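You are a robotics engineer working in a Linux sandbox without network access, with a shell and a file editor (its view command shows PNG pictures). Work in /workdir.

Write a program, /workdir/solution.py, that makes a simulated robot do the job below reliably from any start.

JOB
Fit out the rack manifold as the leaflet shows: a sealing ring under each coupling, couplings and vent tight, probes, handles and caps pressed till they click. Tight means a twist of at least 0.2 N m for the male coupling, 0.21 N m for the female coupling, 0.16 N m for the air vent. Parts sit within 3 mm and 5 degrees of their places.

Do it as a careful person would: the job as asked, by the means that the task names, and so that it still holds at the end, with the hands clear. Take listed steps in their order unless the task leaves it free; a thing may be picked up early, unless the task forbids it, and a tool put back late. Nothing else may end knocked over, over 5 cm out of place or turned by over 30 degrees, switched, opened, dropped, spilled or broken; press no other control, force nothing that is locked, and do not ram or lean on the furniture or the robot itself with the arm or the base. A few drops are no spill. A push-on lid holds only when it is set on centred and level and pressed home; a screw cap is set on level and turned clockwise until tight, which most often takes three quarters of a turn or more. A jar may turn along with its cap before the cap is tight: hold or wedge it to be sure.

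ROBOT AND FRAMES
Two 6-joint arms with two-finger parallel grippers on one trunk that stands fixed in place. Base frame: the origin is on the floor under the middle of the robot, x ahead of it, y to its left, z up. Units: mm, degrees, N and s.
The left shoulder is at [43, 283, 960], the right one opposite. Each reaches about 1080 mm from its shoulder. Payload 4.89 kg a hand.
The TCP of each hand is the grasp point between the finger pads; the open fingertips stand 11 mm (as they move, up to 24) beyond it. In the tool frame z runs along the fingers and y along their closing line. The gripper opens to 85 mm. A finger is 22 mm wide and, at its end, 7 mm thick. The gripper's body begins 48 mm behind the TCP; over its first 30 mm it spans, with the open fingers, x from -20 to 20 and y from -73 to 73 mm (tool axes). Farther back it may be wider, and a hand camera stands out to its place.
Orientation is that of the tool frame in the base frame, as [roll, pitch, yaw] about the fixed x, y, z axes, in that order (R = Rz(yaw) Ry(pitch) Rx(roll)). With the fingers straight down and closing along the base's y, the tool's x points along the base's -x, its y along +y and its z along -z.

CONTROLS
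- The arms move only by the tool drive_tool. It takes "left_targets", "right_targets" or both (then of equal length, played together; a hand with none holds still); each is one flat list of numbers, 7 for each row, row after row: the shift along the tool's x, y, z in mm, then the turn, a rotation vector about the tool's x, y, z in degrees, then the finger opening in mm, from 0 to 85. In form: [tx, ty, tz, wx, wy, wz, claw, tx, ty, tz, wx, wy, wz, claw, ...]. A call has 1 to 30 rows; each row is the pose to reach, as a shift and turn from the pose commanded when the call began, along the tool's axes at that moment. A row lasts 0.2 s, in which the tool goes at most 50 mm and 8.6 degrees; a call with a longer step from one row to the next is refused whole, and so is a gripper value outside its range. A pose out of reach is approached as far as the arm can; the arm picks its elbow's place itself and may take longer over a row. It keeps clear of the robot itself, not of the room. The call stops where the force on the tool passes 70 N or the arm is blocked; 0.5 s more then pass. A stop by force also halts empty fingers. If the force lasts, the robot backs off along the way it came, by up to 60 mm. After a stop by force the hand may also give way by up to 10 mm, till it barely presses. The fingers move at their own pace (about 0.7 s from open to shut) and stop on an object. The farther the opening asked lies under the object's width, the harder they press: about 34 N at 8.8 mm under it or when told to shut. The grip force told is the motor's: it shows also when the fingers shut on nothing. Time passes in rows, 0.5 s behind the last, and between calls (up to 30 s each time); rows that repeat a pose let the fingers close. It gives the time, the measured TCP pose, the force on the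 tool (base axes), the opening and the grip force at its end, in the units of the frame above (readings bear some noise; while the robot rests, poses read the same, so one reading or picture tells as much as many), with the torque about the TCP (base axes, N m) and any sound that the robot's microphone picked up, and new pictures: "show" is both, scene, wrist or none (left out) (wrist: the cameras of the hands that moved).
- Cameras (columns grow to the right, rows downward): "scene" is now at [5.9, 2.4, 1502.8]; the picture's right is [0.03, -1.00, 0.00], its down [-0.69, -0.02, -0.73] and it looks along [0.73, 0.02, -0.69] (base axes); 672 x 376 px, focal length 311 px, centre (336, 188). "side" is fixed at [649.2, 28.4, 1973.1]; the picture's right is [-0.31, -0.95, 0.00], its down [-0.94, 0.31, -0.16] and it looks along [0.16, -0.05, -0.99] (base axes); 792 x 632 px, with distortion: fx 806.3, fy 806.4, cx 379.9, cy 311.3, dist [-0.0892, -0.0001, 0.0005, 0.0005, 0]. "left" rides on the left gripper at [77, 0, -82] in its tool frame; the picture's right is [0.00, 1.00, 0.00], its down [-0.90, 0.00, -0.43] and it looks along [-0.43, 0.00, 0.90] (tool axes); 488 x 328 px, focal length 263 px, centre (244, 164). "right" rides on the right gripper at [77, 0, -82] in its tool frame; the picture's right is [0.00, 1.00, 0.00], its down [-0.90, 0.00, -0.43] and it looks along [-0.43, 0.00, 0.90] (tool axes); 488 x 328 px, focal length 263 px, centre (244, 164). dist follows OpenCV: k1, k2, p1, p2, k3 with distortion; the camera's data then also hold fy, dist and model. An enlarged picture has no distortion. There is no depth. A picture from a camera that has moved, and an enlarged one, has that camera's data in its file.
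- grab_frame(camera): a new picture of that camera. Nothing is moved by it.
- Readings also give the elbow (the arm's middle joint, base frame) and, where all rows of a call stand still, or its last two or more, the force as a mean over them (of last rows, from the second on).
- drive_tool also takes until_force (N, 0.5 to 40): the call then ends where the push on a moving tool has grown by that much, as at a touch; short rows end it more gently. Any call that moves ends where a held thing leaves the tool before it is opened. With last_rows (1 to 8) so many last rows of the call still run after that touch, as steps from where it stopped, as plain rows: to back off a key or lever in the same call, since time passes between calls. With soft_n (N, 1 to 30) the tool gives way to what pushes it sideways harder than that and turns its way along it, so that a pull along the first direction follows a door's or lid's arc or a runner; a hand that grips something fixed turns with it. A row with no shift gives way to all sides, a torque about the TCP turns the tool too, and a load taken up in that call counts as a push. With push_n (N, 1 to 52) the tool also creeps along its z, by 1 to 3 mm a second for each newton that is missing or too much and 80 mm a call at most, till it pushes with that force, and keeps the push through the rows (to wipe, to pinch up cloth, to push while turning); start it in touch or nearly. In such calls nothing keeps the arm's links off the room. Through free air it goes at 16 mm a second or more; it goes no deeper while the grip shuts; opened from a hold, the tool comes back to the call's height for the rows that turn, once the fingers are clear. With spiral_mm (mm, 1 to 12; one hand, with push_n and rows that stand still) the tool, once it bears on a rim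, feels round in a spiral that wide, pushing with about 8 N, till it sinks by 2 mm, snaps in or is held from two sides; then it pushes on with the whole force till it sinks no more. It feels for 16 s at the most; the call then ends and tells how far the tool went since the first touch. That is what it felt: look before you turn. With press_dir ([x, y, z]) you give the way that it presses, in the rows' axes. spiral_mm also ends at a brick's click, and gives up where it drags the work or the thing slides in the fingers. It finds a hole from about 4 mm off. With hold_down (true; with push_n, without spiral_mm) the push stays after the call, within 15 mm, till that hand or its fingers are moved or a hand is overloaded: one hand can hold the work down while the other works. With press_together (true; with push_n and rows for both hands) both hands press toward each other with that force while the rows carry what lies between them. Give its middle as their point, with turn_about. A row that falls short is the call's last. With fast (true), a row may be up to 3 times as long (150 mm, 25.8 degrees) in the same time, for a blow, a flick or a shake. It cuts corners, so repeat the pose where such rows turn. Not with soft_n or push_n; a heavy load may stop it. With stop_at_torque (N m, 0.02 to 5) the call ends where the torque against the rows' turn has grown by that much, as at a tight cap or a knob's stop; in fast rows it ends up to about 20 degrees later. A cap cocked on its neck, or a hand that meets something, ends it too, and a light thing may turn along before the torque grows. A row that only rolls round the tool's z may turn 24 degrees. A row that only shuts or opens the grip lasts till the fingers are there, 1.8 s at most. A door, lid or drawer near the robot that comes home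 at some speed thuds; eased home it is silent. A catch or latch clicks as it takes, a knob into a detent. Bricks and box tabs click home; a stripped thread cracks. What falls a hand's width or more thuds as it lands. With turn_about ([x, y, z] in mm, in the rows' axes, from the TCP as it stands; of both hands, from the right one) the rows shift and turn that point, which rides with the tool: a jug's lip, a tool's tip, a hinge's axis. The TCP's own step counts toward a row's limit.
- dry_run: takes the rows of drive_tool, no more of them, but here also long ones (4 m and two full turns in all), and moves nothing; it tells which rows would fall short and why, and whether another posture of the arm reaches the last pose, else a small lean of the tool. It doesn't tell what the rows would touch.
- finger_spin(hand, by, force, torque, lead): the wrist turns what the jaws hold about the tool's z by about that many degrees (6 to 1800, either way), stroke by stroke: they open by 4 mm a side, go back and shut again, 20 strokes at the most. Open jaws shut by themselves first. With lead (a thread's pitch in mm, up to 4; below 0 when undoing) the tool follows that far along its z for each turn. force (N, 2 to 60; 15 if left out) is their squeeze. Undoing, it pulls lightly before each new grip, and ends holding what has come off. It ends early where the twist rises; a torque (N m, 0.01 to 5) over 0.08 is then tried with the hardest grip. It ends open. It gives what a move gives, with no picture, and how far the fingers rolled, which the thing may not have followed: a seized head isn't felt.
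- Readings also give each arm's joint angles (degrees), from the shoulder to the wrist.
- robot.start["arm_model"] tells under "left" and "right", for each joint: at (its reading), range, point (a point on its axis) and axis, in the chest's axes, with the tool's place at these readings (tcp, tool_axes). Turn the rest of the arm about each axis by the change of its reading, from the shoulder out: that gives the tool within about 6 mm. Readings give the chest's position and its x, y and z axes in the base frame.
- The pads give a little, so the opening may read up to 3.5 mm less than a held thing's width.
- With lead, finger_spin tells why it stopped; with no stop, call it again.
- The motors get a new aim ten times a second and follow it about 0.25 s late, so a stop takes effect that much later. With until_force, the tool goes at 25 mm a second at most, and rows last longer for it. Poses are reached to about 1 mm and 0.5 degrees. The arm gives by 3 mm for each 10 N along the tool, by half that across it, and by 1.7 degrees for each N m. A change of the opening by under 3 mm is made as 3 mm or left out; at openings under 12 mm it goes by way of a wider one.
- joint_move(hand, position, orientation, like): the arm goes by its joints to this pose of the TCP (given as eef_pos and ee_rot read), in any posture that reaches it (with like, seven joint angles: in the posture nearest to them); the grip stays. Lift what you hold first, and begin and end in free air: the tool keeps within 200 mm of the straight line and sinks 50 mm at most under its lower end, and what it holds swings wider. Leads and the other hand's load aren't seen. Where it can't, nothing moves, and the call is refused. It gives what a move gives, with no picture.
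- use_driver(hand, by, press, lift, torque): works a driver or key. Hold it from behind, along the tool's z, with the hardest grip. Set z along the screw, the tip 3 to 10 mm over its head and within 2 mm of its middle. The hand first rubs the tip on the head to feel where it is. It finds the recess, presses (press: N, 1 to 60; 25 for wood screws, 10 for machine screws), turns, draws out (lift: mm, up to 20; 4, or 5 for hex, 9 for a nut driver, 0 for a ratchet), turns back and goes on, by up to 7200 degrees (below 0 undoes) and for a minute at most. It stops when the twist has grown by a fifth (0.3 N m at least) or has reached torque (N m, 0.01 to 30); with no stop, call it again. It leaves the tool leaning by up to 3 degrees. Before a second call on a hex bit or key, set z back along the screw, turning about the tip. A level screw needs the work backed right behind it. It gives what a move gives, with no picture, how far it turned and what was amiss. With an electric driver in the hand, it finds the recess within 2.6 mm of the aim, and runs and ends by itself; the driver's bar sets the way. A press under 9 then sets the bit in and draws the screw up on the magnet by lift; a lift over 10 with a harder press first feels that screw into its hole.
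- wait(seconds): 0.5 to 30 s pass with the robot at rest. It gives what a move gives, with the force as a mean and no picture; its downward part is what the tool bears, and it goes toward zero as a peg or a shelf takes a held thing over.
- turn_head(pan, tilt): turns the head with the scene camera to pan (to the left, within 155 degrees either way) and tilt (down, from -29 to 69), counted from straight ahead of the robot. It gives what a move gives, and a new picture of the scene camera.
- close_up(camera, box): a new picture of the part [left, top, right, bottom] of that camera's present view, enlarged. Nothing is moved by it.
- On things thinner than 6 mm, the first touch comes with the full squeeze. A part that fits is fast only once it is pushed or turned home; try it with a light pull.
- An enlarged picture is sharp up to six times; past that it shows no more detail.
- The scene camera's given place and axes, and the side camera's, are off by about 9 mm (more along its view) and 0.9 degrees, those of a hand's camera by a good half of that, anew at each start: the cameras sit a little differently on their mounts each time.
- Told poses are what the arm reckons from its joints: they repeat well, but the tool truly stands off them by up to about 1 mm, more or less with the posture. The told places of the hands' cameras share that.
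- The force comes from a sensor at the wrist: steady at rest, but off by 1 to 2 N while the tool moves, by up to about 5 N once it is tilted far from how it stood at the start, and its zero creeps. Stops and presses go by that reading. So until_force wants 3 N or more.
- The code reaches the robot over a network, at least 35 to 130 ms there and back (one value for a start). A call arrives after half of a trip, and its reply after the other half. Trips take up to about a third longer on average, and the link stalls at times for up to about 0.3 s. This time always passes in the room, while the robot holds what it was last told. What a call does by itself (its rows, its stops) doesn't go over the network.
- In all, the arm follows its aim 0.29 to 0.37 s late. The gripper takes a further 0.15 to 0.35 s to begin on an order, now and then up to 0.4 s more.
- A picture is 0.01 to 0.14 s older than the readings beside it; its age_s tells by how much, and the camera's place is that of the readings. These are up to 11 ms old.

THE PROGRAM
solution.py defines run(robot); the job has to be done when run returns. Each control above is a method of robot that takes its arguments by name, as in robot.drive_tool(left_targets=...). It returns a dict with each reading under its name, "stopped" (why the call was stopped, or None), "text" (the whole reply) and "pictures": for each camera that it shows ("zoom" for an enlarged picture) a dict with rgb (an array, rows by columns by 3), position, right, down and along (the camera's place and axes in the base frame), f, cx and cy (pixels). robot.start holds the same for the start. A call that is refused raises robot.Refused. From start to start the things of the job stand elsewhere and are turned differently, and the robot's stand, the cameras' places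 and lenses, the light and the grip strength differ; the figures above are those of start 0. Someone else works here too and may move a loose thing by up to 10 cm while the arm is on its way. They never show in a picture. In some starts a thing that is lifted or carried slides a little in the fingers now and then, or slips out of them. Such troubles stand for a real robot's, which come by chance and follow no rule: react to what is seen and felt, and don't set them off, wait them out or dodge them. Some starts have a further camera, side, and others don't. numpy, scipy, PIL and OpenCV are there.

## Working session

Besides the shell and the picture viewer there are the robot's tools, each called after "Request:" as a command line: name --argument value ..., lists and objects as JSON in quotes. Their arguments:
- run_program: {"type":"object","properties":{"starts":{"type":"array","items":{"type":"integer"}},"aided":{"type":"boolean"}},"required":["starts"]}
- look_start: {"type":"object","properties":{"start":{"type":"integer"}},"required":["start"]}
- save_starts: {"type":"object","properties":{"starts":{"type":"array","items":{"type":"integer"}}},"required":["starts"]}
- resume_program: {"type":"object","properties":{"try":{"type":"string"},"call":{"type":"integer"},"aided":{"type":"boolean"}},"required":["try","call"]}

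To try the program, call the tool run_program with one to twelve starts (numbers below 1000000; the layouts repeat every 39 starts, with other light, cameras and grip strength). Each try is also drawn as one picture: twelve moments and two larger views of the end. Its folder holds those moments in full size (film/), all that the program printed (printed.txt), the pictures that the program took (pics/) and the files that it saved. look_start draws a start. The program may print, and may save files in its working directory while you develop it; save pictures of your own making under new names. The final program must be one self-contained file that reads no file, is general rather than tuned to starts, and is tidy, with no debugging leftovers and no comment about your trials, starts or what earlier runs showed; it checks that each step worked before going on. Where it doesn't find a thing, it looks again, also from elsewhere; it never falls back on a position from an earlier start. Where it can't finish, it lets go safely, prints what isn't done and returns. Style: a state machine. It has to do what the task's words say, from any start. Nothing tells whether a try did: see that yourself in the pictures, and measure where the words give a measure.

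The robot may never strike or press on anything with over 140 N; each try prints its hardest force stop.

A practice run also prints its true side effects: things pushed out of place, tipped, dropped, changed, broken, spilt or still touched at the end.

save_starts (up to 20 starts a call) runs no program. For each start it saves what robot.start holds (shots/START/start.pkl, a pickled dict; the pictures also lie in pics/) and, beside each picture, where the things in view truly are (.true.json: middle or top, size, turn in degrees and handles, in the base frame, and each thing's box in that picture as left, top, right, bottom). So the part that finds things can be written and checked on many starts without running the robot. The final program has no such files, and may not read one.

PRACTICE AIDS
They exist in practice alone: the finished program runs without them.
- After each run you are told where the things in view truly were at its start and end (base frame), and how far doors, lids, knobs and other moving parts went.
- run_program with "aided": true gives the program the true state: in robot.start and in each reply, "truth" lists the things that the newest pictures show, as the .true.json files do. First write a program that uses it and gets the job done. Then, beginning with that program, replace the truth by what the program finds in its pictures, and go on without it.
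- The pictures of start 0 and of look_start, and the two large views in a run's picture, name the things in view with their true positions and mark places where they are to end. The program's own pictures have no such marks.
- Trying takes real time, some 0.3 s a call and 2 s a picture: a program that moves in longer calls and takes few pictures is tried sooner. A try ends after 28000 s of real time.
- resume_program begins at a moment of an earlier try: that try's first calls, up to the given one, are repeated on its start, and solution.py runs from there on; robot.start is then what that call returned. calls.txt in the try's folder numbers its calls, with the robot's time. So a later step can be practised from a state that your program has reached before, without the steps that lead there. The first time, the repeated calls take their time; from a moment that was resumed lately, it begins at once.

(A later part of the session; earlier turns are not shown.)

```bash
cd /workdir && cat src/d_shapes.py src/e_fitting.py
```

```text
# ---------------------------------------------------------------------------
# Shapes. A part's z runs from the end that goes down to the end that stays up.
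# ---------------------------------------------------------------------------

class Piece:
    """A convex lump of one paint. For clearance it counts as its bounding box or cylinder."""

    def __init__(self, paint, corners, is_round=False):
        self.paint, self.corners, self.is_round = paint, np.asarray(corners, float), is_round
        low, high = self.corners.min(0), self.corners.max(0)
        self.middle, self.half = (low + high) / 2, (high - low) / 2
        if is_round:
            self.half[:2] = self.half[:2].max()


def circle(radius, z, x=0.0, y=0.0, count=32):
    a = np.arange(count) * 2 * np.pi / count + np.pi / 2
    return np.stack([x + radius * np.cos(a), y + radius * np.sin(a), np.full(count, z)], 1)


def barrel(paint, diameter, low, high, x=0.0, y=0.0, bevel=0.0):
    r = diameter / 2
    levels = [(r, low + bevel), (r, high - bevel)] + ([(r - bevel, low), (r - bevel, high)] if bevel else [])
    return Piece(paint, np.vstack([circle(radius, z, x, y) for radius, z in levels]), True)


def nut(paint, across, low, high, x=0.0, y=0.0):
    return Piece(paint, np.vstack([circle(across / math.sqrt(3), z, x, y, 6) for z in (low, high)]), True)


def block(paint, xs, ys, zs):
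    return Piece(paint, [(x, y, z) for x in xs for y in ys for z in zs])


def prism(paint, axis, ends, outline):
    return Piece(paint, [np.insert(np.array(corner, float), axis, end) for corner in outline for end in ends])


class Shape:
    def __init__(self, *pieces):
        self.pieces = pieces
        self.middles = np.array([p.middle for p in pieces], np.float32)
        self.halves = np.array([p.half for p in pieces], np.float32)
        self.rounds = np.array([p.is_round for p in pieces])
        self.corners = np.vstack([p.corners for p in pieces])
        self.low, self.high = self.corners.min(0), self.corners.max(0)
        self.middle = (self.low + self.high) / 2
        self.radius = norm(self.corners - self.middle).max()
        self.skins = {}

    def gaps(self, points):
        """The signed distance of each point from each piece."""
        q = np.abs(np.asarray(points, np.float32)[..., None, :] - self.middles)
        x = np.where(self.rounds, np.hypot(q[..., 0], q[..., 1]), q[..., 0]) - self.halves[:, 0]
        y = np.where(self.rounds, np.float32(-1e3), q[..., 1] - self.halves[:, 1])
        z = q[..., 2] - self.halves[:, 2]
        deepest = np.maximum(np.maximum(x, y), z)
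        return np.where(deepest < 0, deepest, np.sqrt(x.clip(0) ** 2 + y.clip(0) ** 2 + z.clip(0) ** 2))

    def skin(self, spacing):
        """Points all over the surface, about this far apart."""
        if spacing not in self.skins:
            found = []
            for piece in self.pieces:
                for a, b, c in piece.corners[ConvexHull(piece.corners).simplices]:
                    n = math.ceil(2 * max(norm(b - a), norm(c - a), norm(c - b)) / spacing)
                    i, j = np.nonzero(np.add.outer(np.arange(n + 1), np.arange(n + 1)) <= n)
                    found.append(a + np.outer(i / n, b - a) + np.outer(j / n, c - a))
            points = np.vstack(found)
            points = points[np.argsort(-norm(points - self.middle))]
            points = points[np.unique(np.floor(points / spacing), axis=0, return_index=True)[1]]
            self.skins[spacing] = np.vstack([points] + [p.corners for p in self.pieces if len(p.corners) < 30])
        return self.skins[spacing]


class Thing:
    """A shape in the room; its pose is None while its whereabouts are unknown."""

    def __init__(self, name, shape, at=None):
        self.name, self.shape, self.pose = name, shape, at

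    @property
    def middle(self):
        return apply(self.pose, self.shape.middle)

    def gaps(self, points):
        return self.shape.gaps(apply(inverse(self.pose), points))


def male_coupling(colour):
    return Shape(barrel("steel", 16.4, 0, 11, bevel=0.8), nut(colour, 24, 11, 25), barrel(colour, 22, 25, 37),
                 barrel("steel", 12, 37, 57, bevel=0.8))


def female_coupling(colour):
    return Shape(barrel("steel", 20.6, 0, 11, bevel=0.8), nut(colour, 28, 11, 25), barrel(colour, 28.6, 25, 48, bevel=0.8),
                 barrel("steel", 24.6, 48, 61, bevel=0.8))


def air_vent(colour):
    return Shape(barrel(colour, 12.6, 0, 10), nut(colour, 20, 10, 18), barrel(colour, 32, 18, 56, bevel=2.5),
                 barrel("black", 10, 56, 63.5))


def probe(colour):
    return Shape(barrel("steel", 6, 0, 19), barrel(colour, 18, 19, 45.5, bevel=0.8), barrel("steel", 12, 45.5, 55))


def valve_handle(colour):
    wing = np.array([(10, 2.2), (22.2, 8.8), (25, 12.8), (25, 21), (22.5, 23.2), (10, 17.8)])
    crown = [(side * y, z) for y, z in ((6.7, 12.4), (6.7, 18.2), (5, 20)) for side in (-1, 1)]
    return Shape(block(colour, (-11.3, 11.3), (-7.5, 7.5), (0, 12.4)), prism(colour, 0, (-10.5, 10.5), crown),
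                 *(prism(colour, 1, (-3.7, 3.7), wing * (side, 1)) for side in (-1, 1)))


def dust_cap(diameter, height):
    return lambda colour: Shape(barrel(colour, diameter, 0, height, bevel=0.5))


def sealing_ring(outer, inner):
    return lambda colour: Shape(barrel(colour, outer, 0, 2.8), barrel("hole", inner, -0.01, 2.81))


BAR_Y = {"red": 42.2, "blue": -42.2}
BAR_TOP = 53.0
VALVE_X, MALE_X, FEMALE_X, WELL_X, VENT_X = -104.0, -26.6, 38.35, 87.9, 142.9


def manifold_shape():
    pieces = [block("black", (x - 12.5, x + 12.5), (-82.5, 82.5), (0, 17)) for x in (-82, 118)]
    for colour, y in BAR_Y.items():
        def section(half, grown=0.0):
            a, b = half + grown, half - 3 + grown
            return [(y + p * s, 35 + q * t) for p, q in ((a, b), (b, a)) for s in (-1, 1) for t in (-1, 1)]
        pieces += [prism("steel", 0, (-132, 166), section(18)), prism("steel", 0, (-167, -132), section(16)),
                   prism(colour, 0, (-73.2, -55), section(18, 0.2)), block(colour, (-25, 75), (y - 18.2, y - 18), (24, 46)),
                   nut("brass", 22, BAR_TOP, 60, VALVE_X, y),
                   block("brass", (VALVE_X - 4.5, VALVE_X + 4.5), (y - 2.5, y + 2.5), (60, 71)),
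                   barrel("steel", 30.9, BAR_TOP, 66.6, MALE_X, y), barrel("steel", 35.3, BAR_TOP, 66.6, FEMALE_X, y),
                   barrel("steel", 16, BAR_TOP, 74, WELL_X, y), barrel("steel", 24.1, BAR_TOP, 64, VENT_X, y)]
    return Shape(*pieces)


def manifold_marks():
    """The coloured bands and the valves, by which the manifold is recognised."""
    return Shape(*(piece for colour, y in BAR_Y.items() for piece in (
        block(colour, (-73.2, -55), (y - 18, y + 18), (BAR_TOP - 4, BAR_TOP)), nut("brass", 22, BAR_TOP, 60, VALVE_X, y))))


def tray_shape(length, width, *posts):
    return Shape(block("black", (-length / 2, length / 2), (-width / 2, width / 2), (0, 10)),
                 *(barrel("black", diameter, 10, top, x, y) for diameter, top, x, y in posts))


RING_TRAY = tray_shape(191, 170, *((d, 20, x, y) for x in (-62, 0) for d, y in ((25, 0), (20, -55))),
                       (16, 30, 62, 0), (16, 30, 62, -55))
SOCKET_TRAY = tray_shape(190, 178, *((d, 20, x, y) for x in (-62, 0) for d, y in ((28.5, 0), (24, 60))), (22, 20, 62, -61))
CARTON = Shape(block("tan", (-59, 59), (-79, 79), (0, 63)))
LEAFLET = Shape(*(block("print", (15 * k, 15 * k + 60), (-210, 210), (0, 26 * k + 26)) for k in range(10)))


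def finger_tip(opening):
    """How far the fingertips stand beyond the TCP."""
    return math.sqrt(57 ** 2 - (opening / 2 - 5.5) ** 2) - 32.7


@functools.lru_cache(None)
def finger_shape(opening):
    tip, w = finger_tip(opening), opening / 2
    pieces = []
    for side in ((1, 1), (-1, 1)):
        backing = np.array([(w + 7, tip - 6.5), (w + 13.5, tip - 13), (w + 13.5, tip - 44), (w + 7, tip - 44)])
        pieces += [block("hand", (-11, 11), (side[0] * w, side[0] * (w + 7)), (tip - 37.5, tip)),
                   prism("hand", 0, (-7, 7), backing * side)]
    return Shape(*pieces)


@functools.lru_cache(None)
def link_shape(opening):
    """The levers that carry the fingers."""
    tip, w = finger_tip(opening), opening / 2
    y, z = np.interp(opening, (0, 30, 85), (56, 61, 62)), np.interp(opening, (0, 30, 85), (-64, -71, -88))
    outer = np.array([(w + 7, tip - 40), (w + 28, tip - 44), (w + 32, tip - 50), (y + 7, z), (y, z - 8), (30, -95)])
    inner = np.array([(w + 2, tip - 39), (w + 12, tip - 37), (20, -80), (7, -80)])
    return Shape(*(prism("hand", 0, (-half, half), outline * side)
                   for side in ((1, 1), (-1, 1)) for half, outline in ((13.5, outer), (19.5, inner))))


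@functools.lru_cache(None)
def hand_shape():
    """The gripper's body with the camera."""
    return Shape(block("hand", (-20, 20), (-18, 18), (-100, -48)), barrel("hand", 78, -190, -98),
                 block("hand", (-53, 38), (-17, 17), (-122, -82)), block("hand", (64, 99), (-14, 14), (-117, -80)),
                 block("hand", (30, 80), (-8, 8), (-140, -100)))


# ---------------------------------------------------------------------------
# Fitting shapes to pictures
# ---------------------------------------------------------------------------

def hull_of(view, points):
    """The outline of a convex lump in a picture: its pixels and the indices of the points."""
    pixels = view.project(points).clip(-2e4, 2e4)
    order = cv2.convexHull(pixels.astype(np.float32), returnPoints=False)[:, 0]
    return pixels[order], order


def fill(image, pixels, value):
    cv2.fillConvexPoly(image, np.round(pixels * 16).astype(np.int32), value, shift=4)


def cover(view, lumps, margin):
    """The pixels that these convex lumps cover, widened by a margin in pixels."""
    mask = np.zeros(view.rgb.shape[:2], np.uint8)
    for points in lumps:
        if (apply(inverse(view.pose), points)[:, 2] > 5).any():
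            fill(mask, hull_of(view, points)[0], 1)
    return cv2.distanceTransform(1 - mask, cv2.DIST_L2, 3) <= margin


def lookup(image, pixels, outside=0):
    p = np.round(pixels).astype(int)
    within = ((p >= 0) & (p < image.shape[1::-1])).all(-1)
    p = p * within[..., None]
    return np.where(within, image[p[..., 1], p[..., 0]], outside)


def hidden_from(view, point, things):
    """The pixels in which other things stand between the camera and the point's surroundings."""
    line = point + np.outer(np.geomspace(2, 0.85 * norm(view.eye - point), 24), unit(view.eye - point))
    lumps = []
    for thing in list(things) + view.gripper:
        gaps = thing.gaps(line)
        ahead = gaps.min(0) < np.minimum(gaps[0] - 0.7, 70)
        lumps += [apply(thing.pose, piece.corners) for piece, near in zip(thing.shape.pieces, ahead) if near]
    return cover(view, lumps, 1.5 + 0.8 * view.scale(point))


@dataclass
class Border:
    """Points of a shape that lie on the border of one paint in one picture."""
    view: View
    paint: str
    points: np.ndarray
    pixels: np.ndarray
    normals: np.ndarray


def draw(shape, T, view, spacing):
    """The picture of a shape as the numbers of its pieces, and the borders of its paints."""
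    eye = apply(inverse(T), view.eye)
    labels = np.zeros(view.rgb.shape[:2], np.uint8)
    hulls = [hull_of(view, apply(T, piece.corners)) for piece in shape.pieces]
    distance = np.maximum(abs(eye[2] - shape.middles[:, 2]) - shape.halves[:, 2], 0) + 1e-3 * norm(eye - shape.middles)
    paints = np.array([""] + [piece.paint for piece in shape.pieces])
    for k in sorted(range(len(hulls)), key=lambda k: (paints[k + 1] == "hole", -distance[k])):
        fill(labels, hulls[k][0], k + 1)
    step = max(spacing * view.scale(apply(T, shape.middle)), 2.0)
    borders = []
    for k, (piece, (pixels, order)) in enumerate(zip(shape.pieces, hulls)):
        sides = np.roll(pixels, -1, 0) - pixels
        ends = np.cumsum(norm(sides))
        if piece.paint == "hole" or ends[-1] < 4:
            continue
        at = np.linspace(0, ends[-1], int(np.clip(ends[-1] / step, 6, 200)), endpoint=False)
        i = np.searchsorted(ends, at, side="right")
        corners = piece.corners[order]
        left = ((ends[i] - at) / norm(sides[i]))[:, None]
        points = corners[i] * left + np.roll(corners, -1, 0)[i] * (1 - left)
        p, n = view.project(apply(T, points)), unit(sides[i][:, ::-1] * (1, -1))
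        inner, outer = lookup(labels, p - 1.6 * n, k + 1), lookup(labels, p + 1.6 * n)
        seen = (inner == k + 1) & (paints[outer] != piece.paint) & ((outer == 0) | (piece.paint != "steel"))
        borders.append(Border(view, piece.paint, points[seen], p[seen], n[seen]))
    return labels, [b for b in borders if len(b.points)]


@dataclass
class Match:
    """Border points, where the picture has them, and how much each counts."""
    view: View
    points: np.ndarray
    pixels: np.ndarray
    normals: np.ndarray
    weights: np.ndarray

    def misses(self, T):
        """How far each point lies off its edge, in mm."""
        placed = apply(T, self.points)
        return ((self.view.project(placed) - self.pixels) * self.normals).sum(1) / self.view.scale(placed[0])


def match(border, T, reach, hidden=None):
    """Looks for a border's edge within so many mm; None where all of it is out of sight."""
    view = border.view
    seen = view.shows(apply(T, border.points), 3)
    if hidden is not None:
        seen &= ~lookup(hidden, border.pixels, True)
    if not seen.any():
        return None
    pixels, normals = border.pixels[seen], border.normals[seen]
    scale = view.scale(apply(T, border.points[0]))
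    offsets, strength = find_edges(view.edges(border.paint), pixels, normals, max(reach * scale, 1.5))
    weights = ((strength - 0.1) / 0.25).clip(0, 1) * min(scale / 2, 1) * (0.35 if border.paint == "steel" else 1)
    return Match(view, border.points[seen], pixels + normals * offsets[:, None], normals, weights)


def adjust(misses, start, slack, weights, noise):
    """Robust least squares from the start; slack is the expected size of each parameter."""
    x, slack = np.array(start, float), np.asarray(slack, float)
    r = misses(x)
    J = np.stack([(misses(x + 0.01 * e) - r) / 0.01 for e in np.eye(len(x))], 1)
    for _ in range(4):
        left = r + J @ (x - start)
        w = weights / (noise ** 2 + left ** 2) / 6
        x = x - np.linalg.solve((J.T * w) @ J + np.diag(slack ** -2), (J.T * w) @ left + x / slack ** 2)
    return x


def refine(shape, T, sights, slack, reaches=(4, 3, 2, 1.5, 1, 1), axes=np.eye(3)):
    """Moves a pose onto the edges. Sights are pairs of a view and its hidden pixels; slack is along the axes."""
    pivot = pose(apply(T, shape.middle), axes)
    rest = inverse(pivot) @ T
    moved = lambda x: pivot @ twist(x) @ rest
    x = np.zeros(6)
    for reach in reaches:
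        at = moved(x)
        matches = [match(border, at, reach, hidden) for view, hidden in sights
                   for border in draw(shape, at, view, shape.radius / 14)[1]]
        matches = [m for m in matches if m]
        if not matches:
            break

        def misses(x):
            at = moved(x)
            return np.concatenate([m.misses(at) for m in matches])
        x = adjust(misses, x, slack, np.concatenate([m.weights for m in matches]), reach / 4)
    return moved(x)


def judge(shape, T, sights):
    """How well a pose explains the pictures, from 0 to 1, and the share of the shape that is in sight."""
    right = area = backed = length = in_sight = 0.0
    for view, hidden in sights:
        labels, borders = draw(shape, T, view, shape.radius / 14)
        scale = view.scale(apply(T, shape.middle))
        whole = view.shows(apply(T, shape.corners)).mean()
        in_sight = max(in_sight, whole * (~hidden)[labels > 0].mean() if labels.any() else 0.0)
        for k, piece in enumerate(shape.pieces):
            values = view.contrasts.get(piece.paint, labels)[(labels == k + 1) & ~hidden]
            if piece.paint != "hole":
                weight = (0.5 if piece.paint in ("steel", "black") else 1.0) / scale ** 2
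                right, area = right + weight * (values > 0.4).sum(), area + weight * len(values)
        for m in filter(None, (match(border, T, 2.0, hidden) for border in borders)):
            on_edge = np.exp(-(m.misses(T) / (0.7 + 0.8 / scale)) ** 2)
            worth = max(m.weights.max(), 0.2)
            backed, length = backed + (on_edge * m.weights).sum(), length + worth * len(on_edge)
    return (right / area * backed / length if area and length else 0.0), in_sight


def search(shape, starts, shifts, sights, keep):
    """The poses that fit best among these, each tried with all the shifts."""
    blurred, found = {}, []
    for T in starts:
        score, count = np.zeros(len(shifts)), np.zeros(len(shifts))
        middle = apply(T, shape.middle)
        for k, (view, hidden) in enumerate(sights):
            scale = view.scale(middle)
            moves = (view.project(middle + shifts) - view.project(middle))[:, None]
            for border in draw(shape, T, view, shape.radius / 7)[1]:
                if (k, border.paint) not in blurred:
                    image = cv2.GaussianBlur(view.share(border.paint), (0, 0), max(shape.radius / 35 * scale, 0.5))
                    blurred[k, border.paint] = np.where(hidden, np.nan, image)
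                image, step = blurred[k, border.paint], border.normals * scale * min(shape.radius / 12, 6)
                inner, outer = (lookup(image, border.pixels + moves + side * step, np.nan) for side in (-1, 1))
                gain = inner - outer + 0.3 * (inner - 1)
                weight = 0.6 if border.paint == "steel" else 1.0
                score, count = score + weight * np.nansum(gain, 1), count + weight * (0.7 * np.isfinite(gain) + 0.3).sum(1)
        best = np.argmax(score / np.maximum(count, 1))
        found.append((score[best] / max(count[best], 1), shifted(T, shifts[best])))
    return sorted(found, key=lambda f: -f[0])[:keep]


def find_rims(view, centre, rims, reach, hidden):
    """Where concentric rims (radius, height) lie near this centre, and the share of them that shows an edge."""
    scale, ray = view.scale(centre), unit(centre - view.eye)
    points = np.vstack([circle(radius, z, count=48) for radius, z in rims])
    tangents = unit(np.cross(EZ, points))
    normals = unit(view.project(centre + points + 0.1 * tangents) - view.project(centre + points))[:, ::-1] * (1, -1)
    light = np.log(cv2.GaussianBlur(view.colours.mean(2), (0, 0), max(0.14 * scale, 0.8)))
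    slopes = [np.where(hidden, 0, cv2.Sobel(light, cv2.CV_32F, *way) * scale / 8) for way in ((1, 0), (0, 1))]
    steps = np.arange(-reach * scale, reach * scale + 1, max(0.3 * scale, 1.0))
    moves = np.stack(np.meshgrid(steps, steps), -1).reshape(-1, 1, 2)
    best = (-1.0, centre)
    for depth in np.arange(-1.5, 1.6, 0.75) * reach * (reach > 4):
        at = centre + ray * depth
        pixels = view.project(at + points)[::2] + moves
        slope = sum(lookup(s, pixels) * normals[::2, k] for k, s in enumerate(slopes))
        score = np.minimum(abs(slope), 0.15).mean(1)
        if score.max() > best[0]:
            found = view.eye + view.rays(view.project(at) + moves[score.argmax(), 0]) * norm(at - view.eye)
            best = (score.max(), found)
    at, support = best[1], 0.0
    for near in (0.7, 0.5, 0.4):
        pixels = view.project(at + points)
        offsets, strength = find_edges(np.log(view.colours), pixels, normals, max(near * scale, 1.2))
        weights = ((strength - 0.04) / 0.12).clip(0, 1) * ~lookup(hidden, pixels, True)
        edge = Match(view, points, pixels + normals * offsets[:, None], normals, weights)
        at = at + adjust(lambda x: edge.misses(pose(at + x)), np.zeros(3), (3, 3, 3), weights, 0.15)
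        support = (weights * (abs(edge.misses(pose(at))) < 0.1 + 0.7 / scale)).mean()
    return view.on_level(view.project(at), centre[2]), support
```

```bash
cd /workdir && cat src/f_parts.py src/g_world.py
```

```text
# ---------------------------------------------------------------------------
# The parts and their places on the manifold
# ---------------------------------------------------------------------------

@dataclass(frozen=True)
class Port:
    """A place on the manifold: its top in the manifold's frame, and the rims that show there."""
    x: float
    y: float
    z: float
    rims: tuple = ()

    @property
    def top(self):
        return np.array([self.x, self.y, self.z])


MALE_PORTS = {c: Port(MALE_X, y, 66.6, ((13.8, 0), (15.45, 0), (9.6, -1.4))) for c, y in BAR_Y.items()}
FEMALE_PORTS = {c: Port(FEMALE_X, y, 66.6, ((16.0, 0), (17.67, 0), (11.7, -1.4))) for c, y in BAR_Y.items()}
WELLS = {c: Port(WELL_X, y, 74.0, ((4.64, 0), (8.03, 0))) for c, y in BAR_Y.items()}
VALVES = {c: Port(VALVE_X, y, 71.0) for c, y in BAR_Y.items()}
VENT_PORT = Port(VENT_X, BAR_Y["red"], 64.0, ((7.85, 0), (12.05, 0)))
RIMMED_PORTS = [*MALE_PORTS.values(), *FEMALE_PORTS.values(), *WELLS.values(), VENT_PORT]

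ON_FOOT, ON_SIDE, ON_FLAT, ON_HEAD = np.eye(3), turn(EY, 90), turn(EX, 90), turn(EX, 180)


@dataclass(frozen=True)
class Kind:
    """Rests are the ways it may lie, each with the headings that look different."""
    name: str
    build: object
    rests: tuple


ALL_ROUND, HALF_ROUND = range(0, 360, 15), range(0, 180, 15)
COUPLING_RESTS = (ON_SIDE, ALL_ROUND), (ON_FOOT, (0, 20, 40)), (ON_HEAD, (0, 20, 40))
CAP_RESTS = (ON_FOOT, (0,)), (ON_SIDE, HALF_ROUND)

SMALL_RING = Kind("small ring", sealing_ring(24.4, 17), ((ON_FOOT, (0,)),))
LARGE_RING = Kind("large ring", sealing_ring(29, 21.3), ((ON_FOOT, (0,)),))
MALE = Kind("male coupling", male_coupling, COUPLING_RESTS)
FEMALE = Kind("female coupling", female_coupling, COUPLING_RESTS)
VENT = Kind("air vent", air_vent, COUPLING_RESTS)
PROBE = Kind("probe", probe, ((ON_SIDE, ALL_ROUND), (ON_FOOT, (0,))))
HANDLE = Kind("handle", valve_handle, ((ON_FLAT, ALL_ROUND), (ON_FOOT, HALF_ROUND), (ON_HEAD, HALF_ROUND)))
SMALL_CAP = Kind("small cap", dust_cap(21, 20), CAP_RESTS)
LARGE_CAP = Kind("large cap", dust_cap(32, 15), CAP_RESTS)


class Part(Thing):
    def __init__(self, kind, colour):
        super().__init__(f"{colour} {kind.name}", kind.build(colour))
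        self.kind, self.colour = kind, colour
        self.quality = 0.0
        self.seat = None

    def resting(self, x, y, level):
        """The poses in which it may rest with its middle over this point."""
        for rest, headings in self.kind.rests:
            height = -((self.shape.corners - self.shape.middle) @ rest[2]).min()
            for yaw in headings:
                yield pose((x, y, level + height), turn(EZ, yaw) @ rest) @ pose(-self.shape.middle)


def make_parts():
    parts = [Part(kind, colour) for kind in (MALE, FEMALE, HANDLE, SMALL_CAP, LARGE_CAP) for colour in BAR_Y]
    pairs = (SMALL_RING, "green"), (LARGE_RING, "orange"), (PROBE, "white")
    return parts + [Part(VENT, "brass")] + [Part(kind, colour) for kind, colour in pairs * 2]


# ---------------------------------------------------------------------------
# What is known of the table and the things on it
# ---------------------------------------------------------------------------

class World:
    AREA = np.array([(440.0, -680.0), (1130.0, 680.0)])
    MISTAKEN_FOR = {"red": ("red",), "blue": ("blue",), "brass": ("brass", "orange", "tan", "print"),
                    "orange": ("orange", "brass", "tan", "red", "print"), "green": ("green", "brass"),
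                    "white": ("white", "steel", "tan", "print", "hand")}

    def __init__(self):
        self.level = 740.0
        self.manifold = Thing("manifold", manifold_shape())
        self.fixtures = []
        self.parts = make_parts()

    def known(self, *without):
        return [t for t in [self.manifold] + self.fixtures + self.parts if t.pose is not None and t not in without]

    def loose(self):
        return [part for part in self.parts if part.seat is None]

    def place(self, port):
        return apply(self.manifold.pose, port.top)

    def move_manifold(self, T):
        self.manifold.pose = T
        for part in self.parts:
            if part.seat is not None:
                part.pose = T @ part.seat

    def gaps(self, points, things, limit=25.0):
        """The distance of each point from these things, up to the limit."""
        flat = np.reshape(points, (-1, 3))
        gaps = np.full(len(flat), limit)
        low, high = flat.min(0), flat.max(0)
        for thing in things:
            if norm(thing.middle - thing.middle.clip(low, high)) < thing.shape.radius + limit:
                local = apply(inverse(thing.pose), flat)
                near = ((local > thing.shape.low - limit) & (local < thing.shape.high + limit)).all(1)
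                gaps[near] = np.minimum(gaps[near], thing.shape.gaps(local[near]).min(-1))
        return gaps.reshape(np.shape(points)[:-1])

    def clearance(self, points, things, limit=25.0):
        return np.minimum(self.gaps(points, things, limit), points[..., 2] - self.level)

    def within(self, points):
        return ((points[..., :2] > self.AREA[0]) & (points[..., :2] < self.AREA[1])).all(-1)

    def sights(self, views, point, *without):
        """The views that show this point, the best ones only, each with its hidden pixels."""
        showing = sorted((v for v in views if v.shows(point, 2)), key=lambda v: -v.scale(point) * v.rays(v.project(point))[2] ** 2)
        return [(view, hidden_from(view, point, self.known(*without))) for view in showing[:4]]

    def settle(self, part, start, sights, thorough=False):
        """The part's best pose near this one, how good it is and how much of it is in sight."""
        slack = (8, 8, 6, 18, 18, 25) if len(sights) > 1 else (8, 8, 2, 6, 6, 25)
        pivot = pose(apply(start, part.shape.middle))
        tilts = [(0, 0)] + [(a, b) for a in (-22, 0, 22) for b in (-22, 0, 22) if thorough and (a or b)]
        results = []
        for a, b in tilts:
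            T = pivot @ twist([0, 0, 2 * bool(a or b), a, b, 0]) @ inverse(pivot) @ start
            T = refine(part.shape, T, sights, slack)
            quality, seen = judge(part.shape, T, sights)
            sunk = self.level - apply(T, part.shape.corners)[:, 2].min()
            results.append((T, quality - 0.05 * max(sunk - 1.5, 0) - 0.01 * bool(a or b), seen))
        return max(results, key=lambda r: r[1])

    def confirm(self, views):
        """Measures the loose parts that these views should show; those that have gone become unknown."""
        confirmed = []
        for part in self.loose():
            sights = self.sights(views, part.middle, part) if part.pose is not None else []
            if sights and judge(part.shape, part.pose, sights)[1] > 0.7:
                T, quality, _ = self.settle(part, part.pose, sights)
                part.pose, part.quality = (T, quality) if quality > 0.4 else (None, 0.0)
                confirmed += [part] * (part.pose is not None)
        return confirmed

    def strays(self, view, colour):
        """The patches of a colour that no known thing accounts for, as (size in mm2, pixels)."""
        lumps = [apply(t.pose, p.corners) for t in self.known() + view.gripper for p in t.shape.pieces
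                 if p.paint in self.MISTAKEN_FOR[colour]]
        scale = view.scale(view.on_level(view.size / 2, self.level))
        mask = (view.contrasts[colour] > 0.6) & ~cover(view, lumps, 2 + 3 * scale)
        count, labels, stats, centres = cv2.connectedComponentsWithStats(mask.astype(np.uint8))
        found = []
        for k in range(1, count):
            point = view.on_level(centres[k], self.level + 12)
            size = stats[k, cv2.CC_STAT_AREA] / view.scale(point) ** 2
            if 60 < size < 6000 and self.within(point):
                found.append((size, np.argwhere(labels == k)[:, ::-1].astype(np.float32)))
        return found

    def levels_under(self, view, pixel):
        """The heights on which a part at this pixel may rest."""
        heights = np.arange(self.level + 80, self.level, -1.0)
        points = np.array([view.on_level(pixel, z + 6) - 6 * EZ for z in heights])
        inside = self.gaps(points, [self.manifold] + self.fixtures) < 0.5
        top = heights[inside.argmax()] if inside.any() else self.level
        return {self.level, top} | ({self.level + 20} if self.level + 5 < top < self.level + 15 else set())

    def identify(self, views, view, pixels, parts):
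        """The part and pose that best explain a patch, as (quality, part, pose)."""
        centre = view.on_level(pixels.mean(0), self.level + 12)
        outline = cv2.convexHull(pixels)
        reach = np.ptp(pixels, axis=0).max() / view.scale(centre) / 2 + 3
        steps = np.arange(-reach, reach, 2.2)
        shifts = np.array([(x, y, 0) for x in steps for y in steps])
        margin = -2.5 * view.scale(centre)
        shifts = shifts[[cv2.pointPolygonTest(outline, tuple(p), True) > margin for p in view.project(centre + shifts)]]
        sights, results = self.sights(views, centre), [(0.0, None, None)]
        for part in parts if sights else []:
            starts = []
            for level in self.levels_under(view, pixels.mean(0)):
                for T in part.resting(0, 0, level):
                    middle = view.on_level(pixels.mean(0), apply(T, part.shape.middle)[2])
                    starts.append(shifted(T, middle * (1, 1, 0)))
            for score, start in search(part.shape, starts, shifts, sights[:2], 3):
                if score > 0.12:
                    T, quality, seen = self.settle(part, start, sights)
                    results.append((quality * min(seen / 0.6, 1), part, T))
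        quality, part, T = max(results, key=lambda r: r[0])
        if 0.25 < quality < 0.75:
            T, quality, seen = self.settle(part, T, sights, True)
            quality *= min(seen / 0.6, 1)
        return quality, part, T

    def take_stock(self, views, held=None):
        """Brings the loose parts up to date with these views."""
        settled = self.confirm(views) + [held]
        for colour in ("red", "blue", "brass", "orange", "green", "white"):
            tried = []
            while True:
                open_parts = [p for p in self.loose() if p.colour == colour and p not in settled]
                patches = [(size * v.rays(px.mean(0))[2] ** 2 * (0.3 + v.shows(v.on_level(px, self.level), 3).all()), v, px)
                           for v in (views if open_parts else []) for size, px in self.strays(v, colour)
                           if all(norm(v.on_level(px.mean(0), self.level + 12) - p) > 14 for p in tried)]
                if not patches:
                    break
                _, view, pixels = max(patches, key=lambda p: p[0])
                centre = view.on_level(pixels.mean(0), self.level + 12)
                open_parts.sort(key=lambda p: 0.0 if p.pose is None else -1 / (1 + norm(p.middle - centre)), reverse=True)
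                one_of_each = {p.kind: p for p in reversed(open_parts)}
                quality, part, T = self.identify(views, view, pixels, list(one_of_each.values()))
                if part is not None and quality > (0.4 if part.pose is None else 0.6):
                    part.pose, part.quality = T, quality
                    settled.append(part)
                else:
                    tried.append(centre)
```

```bash
cd /workdir && cat src/h_arm.py src/j_survey.py
```

```text
# ---------------------------------------------------------------------------
# The robot's arms and cameras
# ---------------------------------------------------------------------------

class Setback(Exception):
    """A step did not work out; the state machine decides how to go on."""


class Link:
    """Passes calls to the robot and keeps its newest readings."""

    def __init__(self, robot):
        self.robot = robot
        self.readings = dict(robot.start)

    def call(self, control, **arguments):
        try:
            reply = getattr(self.robot, control)(**arguments)
        except self.robot.Refused as refusal:
            raise Setback(f"{control} was refused: {refusal}") from None
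        self.readings.update(reply)
        return reply


class Camera:
    def __init__(self, link, name):
        self.link, self.name = link, name
        self.mount = np.eye(4)
        self.whole = View(link.robot.start["pictures"][name])
        self.balance = colour_balance(self.whole.rgb)

    def told(self):
        return self.whole.told

    def develop(self, picture):
        return View(picture, self.mount, self.balance)

    def outlook(self, told=None):
        """The camera's whole field as it stands now, without taking a picture."""
        view = copy.copy(self.whole)
        view.told, view.mount = self.told() if told is None else told, self.mount
        return view

    def picture(self):
        return self.develop(self.link.call("grab_frame", camera=self.name)["pictures"][self.name])

    def close_up(self, point, height):
        """An enlarged picture that covers this many mm round the point."""
        view = self.outlook()
        share = np.clip(height * view.scale(point) / view.size[1], 1 / 6, 1.0)
        if share > 0.9:
            return self.picture()
        half = view.size * share / 2
        centre = np.clip(view.project(point) + 0.5, half, view.size - half)
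        box = np.clip(np.r_[centre - half, centre + half], 0, np.r_[view.size, view.size])
        reply = self.link.call("close_up", camera=self.name, box=box.tolist())
        return self.develop(reply["pictures"]["zoom"])


class HandCamera(Camera):
    def __init__(self, link, arm):
        super().__init__(link, arm.name)
        self.arm = arm
        self.in_tool = inverse(arm.pose) @ self.whole.told

    def told(self):
        return self.arm.pose @ self.in_tool

    def develop(self, picture):
        view, opening = super().develop(picture), round(min(self.arm.opening, 85))
        view.gripper = [Thing("hand", shape, self.arm.pose) for shape in (finger_shape(opening), link_shape(opening))]
        if self.arm.load:
            view.gripper.append(Thing("load", self.arm.load.shape, self.arm.pose @ self.arm.load.pose))
        return view


class Arm:
    ROW_MM, ROW_DEGREES, ROWS = 46.0, 8.2, 30

    def __init__(self, link, name, world):
        self.link, self.name, self.world = link, name, world
        self.load = None
        self.sign = 1.0 if name == "left" else -1.0
        self.model = Kinematics(link.readings["arm_model"][name], np.array(link.readings["chest position"]))
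        self.aim, self.claw = self.pose, min(self.opening, 85.0)
        self.camera = HandCamera(link, self)
        self.base = self.model.base * self.model.mirror

    def reading(self, what):
        return np.array(self.link.readings[f"{self.name}_{what}"], float)

    @property
    def pose(self):
        return pose(self.reading("eef_pos"), Rotation.from_euler("xyz", self.reading("ee_rot"), degrees=True).as_matrix())

    @property
    def opening(self):
        return float(self.reading("opening"))

    @property
    def force(self):
        return self.reading("ft_force")

    def act(self, control, **arguments):
        """A control that moves the hand by itself."""
        reply = self.link.call(control, hand=self.name, **arguments)
        self.aim, self.claw = self.pose, min(self.opening, 85.0)
        return reply

    def drive(self, poses, claw=None, **options):
        """Plays these poses as rows and returns the last reply; the first stop ends the move."""
        self.claw = self.claw if claw is None else float(np.clip(claw, 0, 85))
        poses = list(poses)
        while True:
            rows = [untwist(inverse(self.aim) @ p) for p in poses[:self.ROWS]]
            count = next((k for k, row in enumerate(rows) if k and norm(row[3:]) > 150), len(rows))
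            targets = np.c_[rows[:count], np.full(count, self.claw)].ravel().tolist()
            reply = self.link.call("drive_tool", **{f"{self.name}_targets": targets}, **options)
            self.aim, poses = poses[count - 1], poses[count:]
            miss = untwist(inverse(self.aim) @ self.pose)
            free = norm(self.force) < 4
            if reply["stopped"] or "push_n" in options or (free and (norm(miss[:3]) > 1.5 or norm(miss[3:]) > 1)):
                self.aim = self.pose
            if reply["stopped"] or not poses:
                return reply

    def rows_to(self, start, goal, step=ROW_MM):
        change = untwist(inverse(start) @ goal)
        count = math.ceil(max(norm(change[:3]) / step, norm(change[3:]) / self.ROW_DEGREES, 1))
        return [start @ twist(change * k / count) for k in range(1, count + 1)]

    def rows_through(self, goals, step=ROW_MM):
        rows = [self.aim]
        for goal in goals:
            rows += self.rows_to(rows[-1], goal, step)
        return rows[1:]

    def glide(self, *goals, claw=None, step=ROW_MM):
        """Straight lines through free air."""
        stop = self.drive(self.rows_through(goals, step), claw)["stopped"]
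        if stop:
            raise Setback(f"the {self.name} arm was stopped: {stop}")

    def swing(self, start, goal):
        """Poses from start to goal with the joints moving evenly."""
        first, last = self.model.solve(start)[0], self.model.solve(goal)[0]
        change = untwist(inverse(start) @ goal)
        count = math.ceil(max(norm(change[:3]) / self.ROW_MM, norm(change[3:]) / self.ROW_DEGREES, 1))
        while True:
            rows = [self.model.forward(first + (last - first) * k / count) for k in range(count + 1)]
            steps = np.array([untwist(inverse(a) @ b) for a, b in zip(rows, rows[1:])])
            excess = max(norm(steps[:, :3]).max() / self.ROW_MM, norm(steps[:, 3:]).max() / self.ROW_DEGREES)
            if excess <= 1:
                return rows[1:]
            count = max(count + 1, int(count * excess))

    def settle(self, goal, within=0.25):
        """Works the arm's slack out until the reading is at the goal."""
        self.glide(goal)
        for _ in range(5):
            miss = goal[:3, 3] - self.pose[:3, 3]
            if norm(miss) <= within:
                break
            self.drive([shifted(self.aim, 0.8 * miss)])
        self.aim = shifted(goal, self.pose[:3, 3] - goal[:3, 3]) if norm(self.aim[:3, 3] - goal[:3, 3]) > 1.5 else self.aim

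    def feel(self, goal, force, step=4.0):
        """Goes toward the goal until it touches something; tells whether it did."""
        return bool(self.drive(self.rows_to(self.aim, goal, step), until_force=force)["stopped"])

    def set_claw(self, opening):
        self.drive([self.aim] * 2, opening)
        return self.opening

    def rest(self, seconds=0.5):
        return self.link.call("wait", seconds=seconds)


    def room(self, poses, opening, things, load=None, spacing=14.0):
        """The least distance of the arm, its hand and a load from the table and the things, for each pose."""
        opening = round(opening)
        points = [hand_shape().skin(spacing), link_shape(opening).skin(spacing), finger_shape(opening).skin(spacing)]
        points = np.vstack(points + ([apply(load.pose, load.shape.skin(spacing / 2))] if load else []))
        poses = np.asarray(poses)
        placed = points @ np.swapaxes(poses[..., :3, :3], -1, -2) + poses[..., None, :3, 3]
        joints = self.model.solve(poses)[2]
        along = np.array([(1, 0, 0, 0), (0, 1, 0, 0), (0, 0, 1, 0), (0, 0, 0.8, 0.2), (0, 0, 0.6, 0.4), (0, 0, 0.3, 0.7)])
        links = self.world.clearance(along @ joints, things, 95.0) - 68
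        return np.minimum(self.world.clearance(placed, things).min(-1), links.min(-1))

    def lifted(self, T):
        """Poses within reach over this one, from the lowest up."""
        inward = unit((self.base - T[:3, 3]) * (1, 1, 0))
        for height in (0, 50, 100, 170, 260):
            options = [shifted(T, height * EZ + back * inward) for back in (0, 30, 70, 130) if back <= height]
            yield from itertools.islice((option for option in options if self.model.reaches(option, 4)), 1)

    def route(self, start, goal, opening):
        """Rows from start to goal that keep clear of everything, or None."""
        things = self.world.known()
        room = lambda rows: self.room(rows, opening, things, self.load, 22.0).min()
        ends = []
        for T in (start, goal):
            least = min(room([T]) - 1.5, 4.0)
            ends.append([top for top in self.lifted(T) if room(self.rows_to(T, top, 8.0)) > least] or [T])
        for a, b in sorted(itertools.product(*ends), key=lambda ab: ab[0][2, 3] + ab[1][2, 3]):
            rows = self.swing(a, b)
            halves = [blend(p, q, 0.5) for p, q in zip([a] + rows, rows)]
            needed = 18.0 if len(rows) > 3 else min(18.0, room([a, b]) - 2)
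            if self.model.reaches(np.array(rows), 2).all() and room(rows + halves) > needed:
                up = self.rows_to(start, a) + [a] if norm(a[:3, 3] - start[:3, 3]) > 1 else []
                down = [b] + self.rows_to(b, goal) if norm(b[:3, 3] - goal[:3, 3]) > 1 else []
                return up + rows + down
        return None

    def travel(self, goal, claw=None):
        """Goes to a free pose by a way that touches nothing."""
        opening = max(self.opening, claw or 0.0)
        rows = self.route(self.aim, goal, opening)
        if rows is None:
            home = pose((520, 300 * self.sign, self.world.level + 300), frame(-EZ, EY))
            legs = self.route(self.aim, home, opening), self.route(home, goal, opening)
            if None in legs:
                raise Setback(f"no free way for the {self.name} arm")
            rows = legs[0] + legs[1]
        stop = self.drive(rows + [goal], claw)["stopped"]
        if stop:
            raise Setback(f"the {self.name} arm was stopped: {stop}")

    def park(self):
        self.travel(pose((400, 600 * self.sign, self.world.level + 270), frame(-EZ, EY)))

    def effort(self, poses, start=None):
        """Roughly the seconds that it takes to get to these poses."""
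        start = self.aim if start is None else start
        turned = abs(self.model.solve(poses)[0] - self.model.solve(start)[0]).max(-1)
        return np.maximum(turned / 40, norm(np.asarray(poses)[..., :3, 3] - start[:3, 3]) / 230)

    def vantage(self, point, distance, apart_from=(), ignoring=()):
        """A pose from which the camera looks down at the point, well apart from the given eyes."""
        camera = self.camera.in_tool @ self.camera.mount
        out = unit((point - self.base) * (1, 1, 0))
        leans = [turn(np.cross(out, EZ), a) @ turn(out, b) for a, b in
                 ((0, 0), (-12, 0), (12, 0), (25, 0), (38, 0), (0, 18), (0, -18), (25, 18), (25, -18))]
        turns = np.array([lean @ frame(-EZ, heading(yaw)) for lean in leans for yaw in range(0, 360, 30)])
        aims = unit([(u, v, 1) for u in (-0.3, 0, 0.3) for v in (-0.25, -0.05)])
        rays = np.einsum("nij,aj->nai", turns @ camera[:3, :3], aims).reshape(-1, 3)
        poses = np.tile(np.eye(4), (len(rays), 1, 1))
        poses[:, :3, :3] = np.repeat(turns, len(aims), 0)
        poses[:, :3, 3] = point - rays * distance - poses[:, :3, :3] @ camera[:3, 3]
        cost = (np.degrees(np.arccos(-rays[:, 2])) / 16) ** 2 + self.effort(poses)
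        for eye in apart_from:
            cost += (np.maximum(32 - np.degrees(np.arccos((rays @ unit(point - eye)).clip(-1, 1))), 0) / 4) ** 2
        things = self.world.known(*ignoring)
        lines = point - rays[:, None] * np.arange(15, 130, 8.0)[:, None]
        cost += 0.5 * np.maximum(16 - self.world.gaps(lines, things).min(1), 0)
        for k in np.argsort(np.where(self.model.reaches(poses, 12), cost, np.inf))[:60]:
            if self.model.reaches(poses[k], 12) and self.room([poses[k]], 85, self.world.known(), self.load, 22.0) > 12:
                return poses[k]
        raise Setback(f"the {self.name} arm finds no place to look from")

    def look(self, point, distance, height, apart_from=(), ignoring=()):
        """Goes and takes a picture that covers this many mm round the point."""
        goal = self.vantage(point, distance, apart_from, ignoring)
        self.travel(goal)
        return self.camera.close_up(point, height)


# ---------------------------------------------------------------------------
# Finding the manifold, calibrating the hand cameras on it, and surveying the table
# ---------------------------------------------------------------------------

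MARKS = manifold_marks()
FLAT = (10, 10, 0.01, 0.01, 0.01, 5)


def spot_manifold(world, views):
    """The manifold's pose by its coloured bands and valves, and how well they match."""
    band = MARKS.pieces[0].middle
    steps = np.arange(-12, 13, 3.0)
    shifts = np.array([(x, y, 0) for x in steps for y in steps])
    results = [(None, 0.0)]
    for view in views:
        patches = {}
        for colour in BAR_Y:
            _, _, stats, centres = cv2.connectedComponentsWithStats((view.contrasts[colour] > 0.5).astype(np.uint8))
            points = view.on_level(centres[1:], world.level + BAR_TOP)
            sizes = stats[1:, cv2.CC_STAT_AREA] / np.array([view.scale(p) for p in points]) ** 2
            patches[colour] = points[world.within(points) & (sizes > 120)] if len(points) else []
        for red, blue in itertools.product(patches["red"], patches["blue"]):
            if abs(norm(red - blue) - 2 * BAR_Y["red"]) < 28:
                sights = [(v, hidden_from(v, red, [])) for v in views if v.shows((red + blue) / 2)]
                starts = [pose(red, turn(EZ, bearing(red - blue) - 90 + yaw)) @ pose(-band) for yaw in range(-20, 21, 4)]
                for score, T in search(MARKS, [shifted(T, (world.level - T[2, 3]) * EZ) for T in starts], shifts, sights, 1):
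                    results.append((refine(MARKS, T, sights, FLAT), score))
    return max(results, key=lambda r: r[1])


def sight_ports(arm, ports, reach):
    """Close-ups of the ports in view, as (view, port, pixel of its middle)."""
    world, found = arm.world, []
    for port in ports:
        centre = world.place(port)
        if arm.camera.outlook().shows(centre, 25):
            view = arm.camera.close_up(centre, 2 * (port.rims[1][0] + reach) + 8)
            at, support = find_rims(view, centre, port.rims, reach, hidden_from(view, centre, world.known(world.manifold)))
            if support > 0.4:
                found.append((view, port, view.project(at)))
    return found


def solve_mount(arm, sightings, level_slack):
    """Fits the camera's mount and the manifold's pose to the sightings; returns the typical miss in mm."""
    world = arm.world
    before = world.manifold.pose

    def misses(x):
        mount, T = twist(x[:6]), before @ flat_pose(*x[6:])
        out = []
        for view, port, pixel in sightings:
            view.mount, point = mount, apply(T, port.top)
            out.append((view.project(point) - pixel) / view.scale(point))
        return np.concatenate(out)

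    slack = np.array([6, 6, 12, 0.7, 0.7, 0.7, 30, 30, level_slack, 5])
    fit = least_squares(lambda x: np.r_[misses(x), 0.15 * x / slack], np.r_[untwist(arm.camera.mount), np.zeros(4)],
                        loss="soft_l1", f_scale=0.3)
    arm.camera.mount = twist(fit.x[:6])
    world.move_manifold(before @ flat_pose(*fit.x[6:]))
    return float(np.percentile(abs(misses(fit.x)), 80))


def calibrate(arm):
    """Finds how the hand's camera sits, by turning the hand over the manifold and touching a well."""
    world = arm.world
    for distance in (330, 420):
        view = arm.look(apply(world.manifold.pose, MARKS.middle * (0.5, 1, 1)), distance, 300)
        T, score = spot_manifold(world, [view])
        if score > 0.35:
            break
    else:
        raise Setback(f"the {arm.name} camera does not see the manifold")
    world.move_manifold(T)
    arm.camera.balance = colour_balance(view.rgb)
    spots = [apply(T, (x, 0, 66.6)) for x in (0, 30, 60, 90)]
    spot = min(spots, key=lambda p: abs(norm((p - arm.base)[:2]) - 700))
    spot = spot + unit((arm.base - spot) * (1, 1, 0)) * max(norm((spot - arm.base)[:2]) - 850, 0)
    facing = bearing(spot - arm.base) + 90
    ports = sorted(RIMMED_PORTS, key=lambda port: norm(world.place(port) - spot))[:4]
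    sightings = []
    for height, roll in ((150, 0), (150, 100), (150, -100), (65, -100), (65, 60)):
        arm.travel(pose(spot + height * EZ, frame(-EZ, heading(facing + roll))), 85)
        sightings += sight_ports(arm, ports, 16 if len(sightings) < 6 else 6)
        if sightings:
            solve_mount(arm, sightings, 0.01)
    if len(sightings) < 10:
        raise Setback(f"the {arm.name} camera sees too few ports")
    well = min(WELLS.values(), key=lambda port: norm(world.place(port) - arm.base))
    over = min((pose(world.place(well), turn(np.cross(world.place(well) - arm.base, EZ) * (1, 1, 0), lean)
                     @ frame(-EZ, heading(facing))) @ pose((0, 0, -finger_tip(0))) for lean in (0, 10, 20)),
               key=lambda T: not arm.model.reaches(shifted(T, 25 * EZ), 15))
    print("before touch", untwist(arm.camera.mount), len(sightings))
    if over[2, 2] < -0.999:
        arm.travel(shifted(over, 25 * EZ), 0)
        arm.glide(shifted(over, 8 * EZ))
        if arm.feel(shifted(over, -12 * EZ), 4, 1.5):
            arm.rest()
            world.level += arm.pose[2, 3] - over[2, 3]
            world.move_manifold(shifted(world.manifold.pose, (world.level - world.manifold.pose[2, 3]) * EZ))
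        arm.glide(shifted(over, 30 * EZ))
    miss = solve_mount(arm, sightings, 0.01)
    print("mount", untwist(arm.camera.mount), "level", world.level, untwist(world.manifold.pose), "miss", miss, arm.force)
    if miss > 0.8:
        raise Setback(f"the {arm.name} camera's calibration does not add up")


def overview(arm):
    """Pictures of the arm's half of the table from above."""
    views = []
    for k, y in enumerate((90, 280, 470)):
        for x in (610, 790, 970)[::-1 if k % 2 else 1]:
            views.append(arm.look(np.array([x, y * arm.sign, arm.world.level]), 360, 300))
    return views
```

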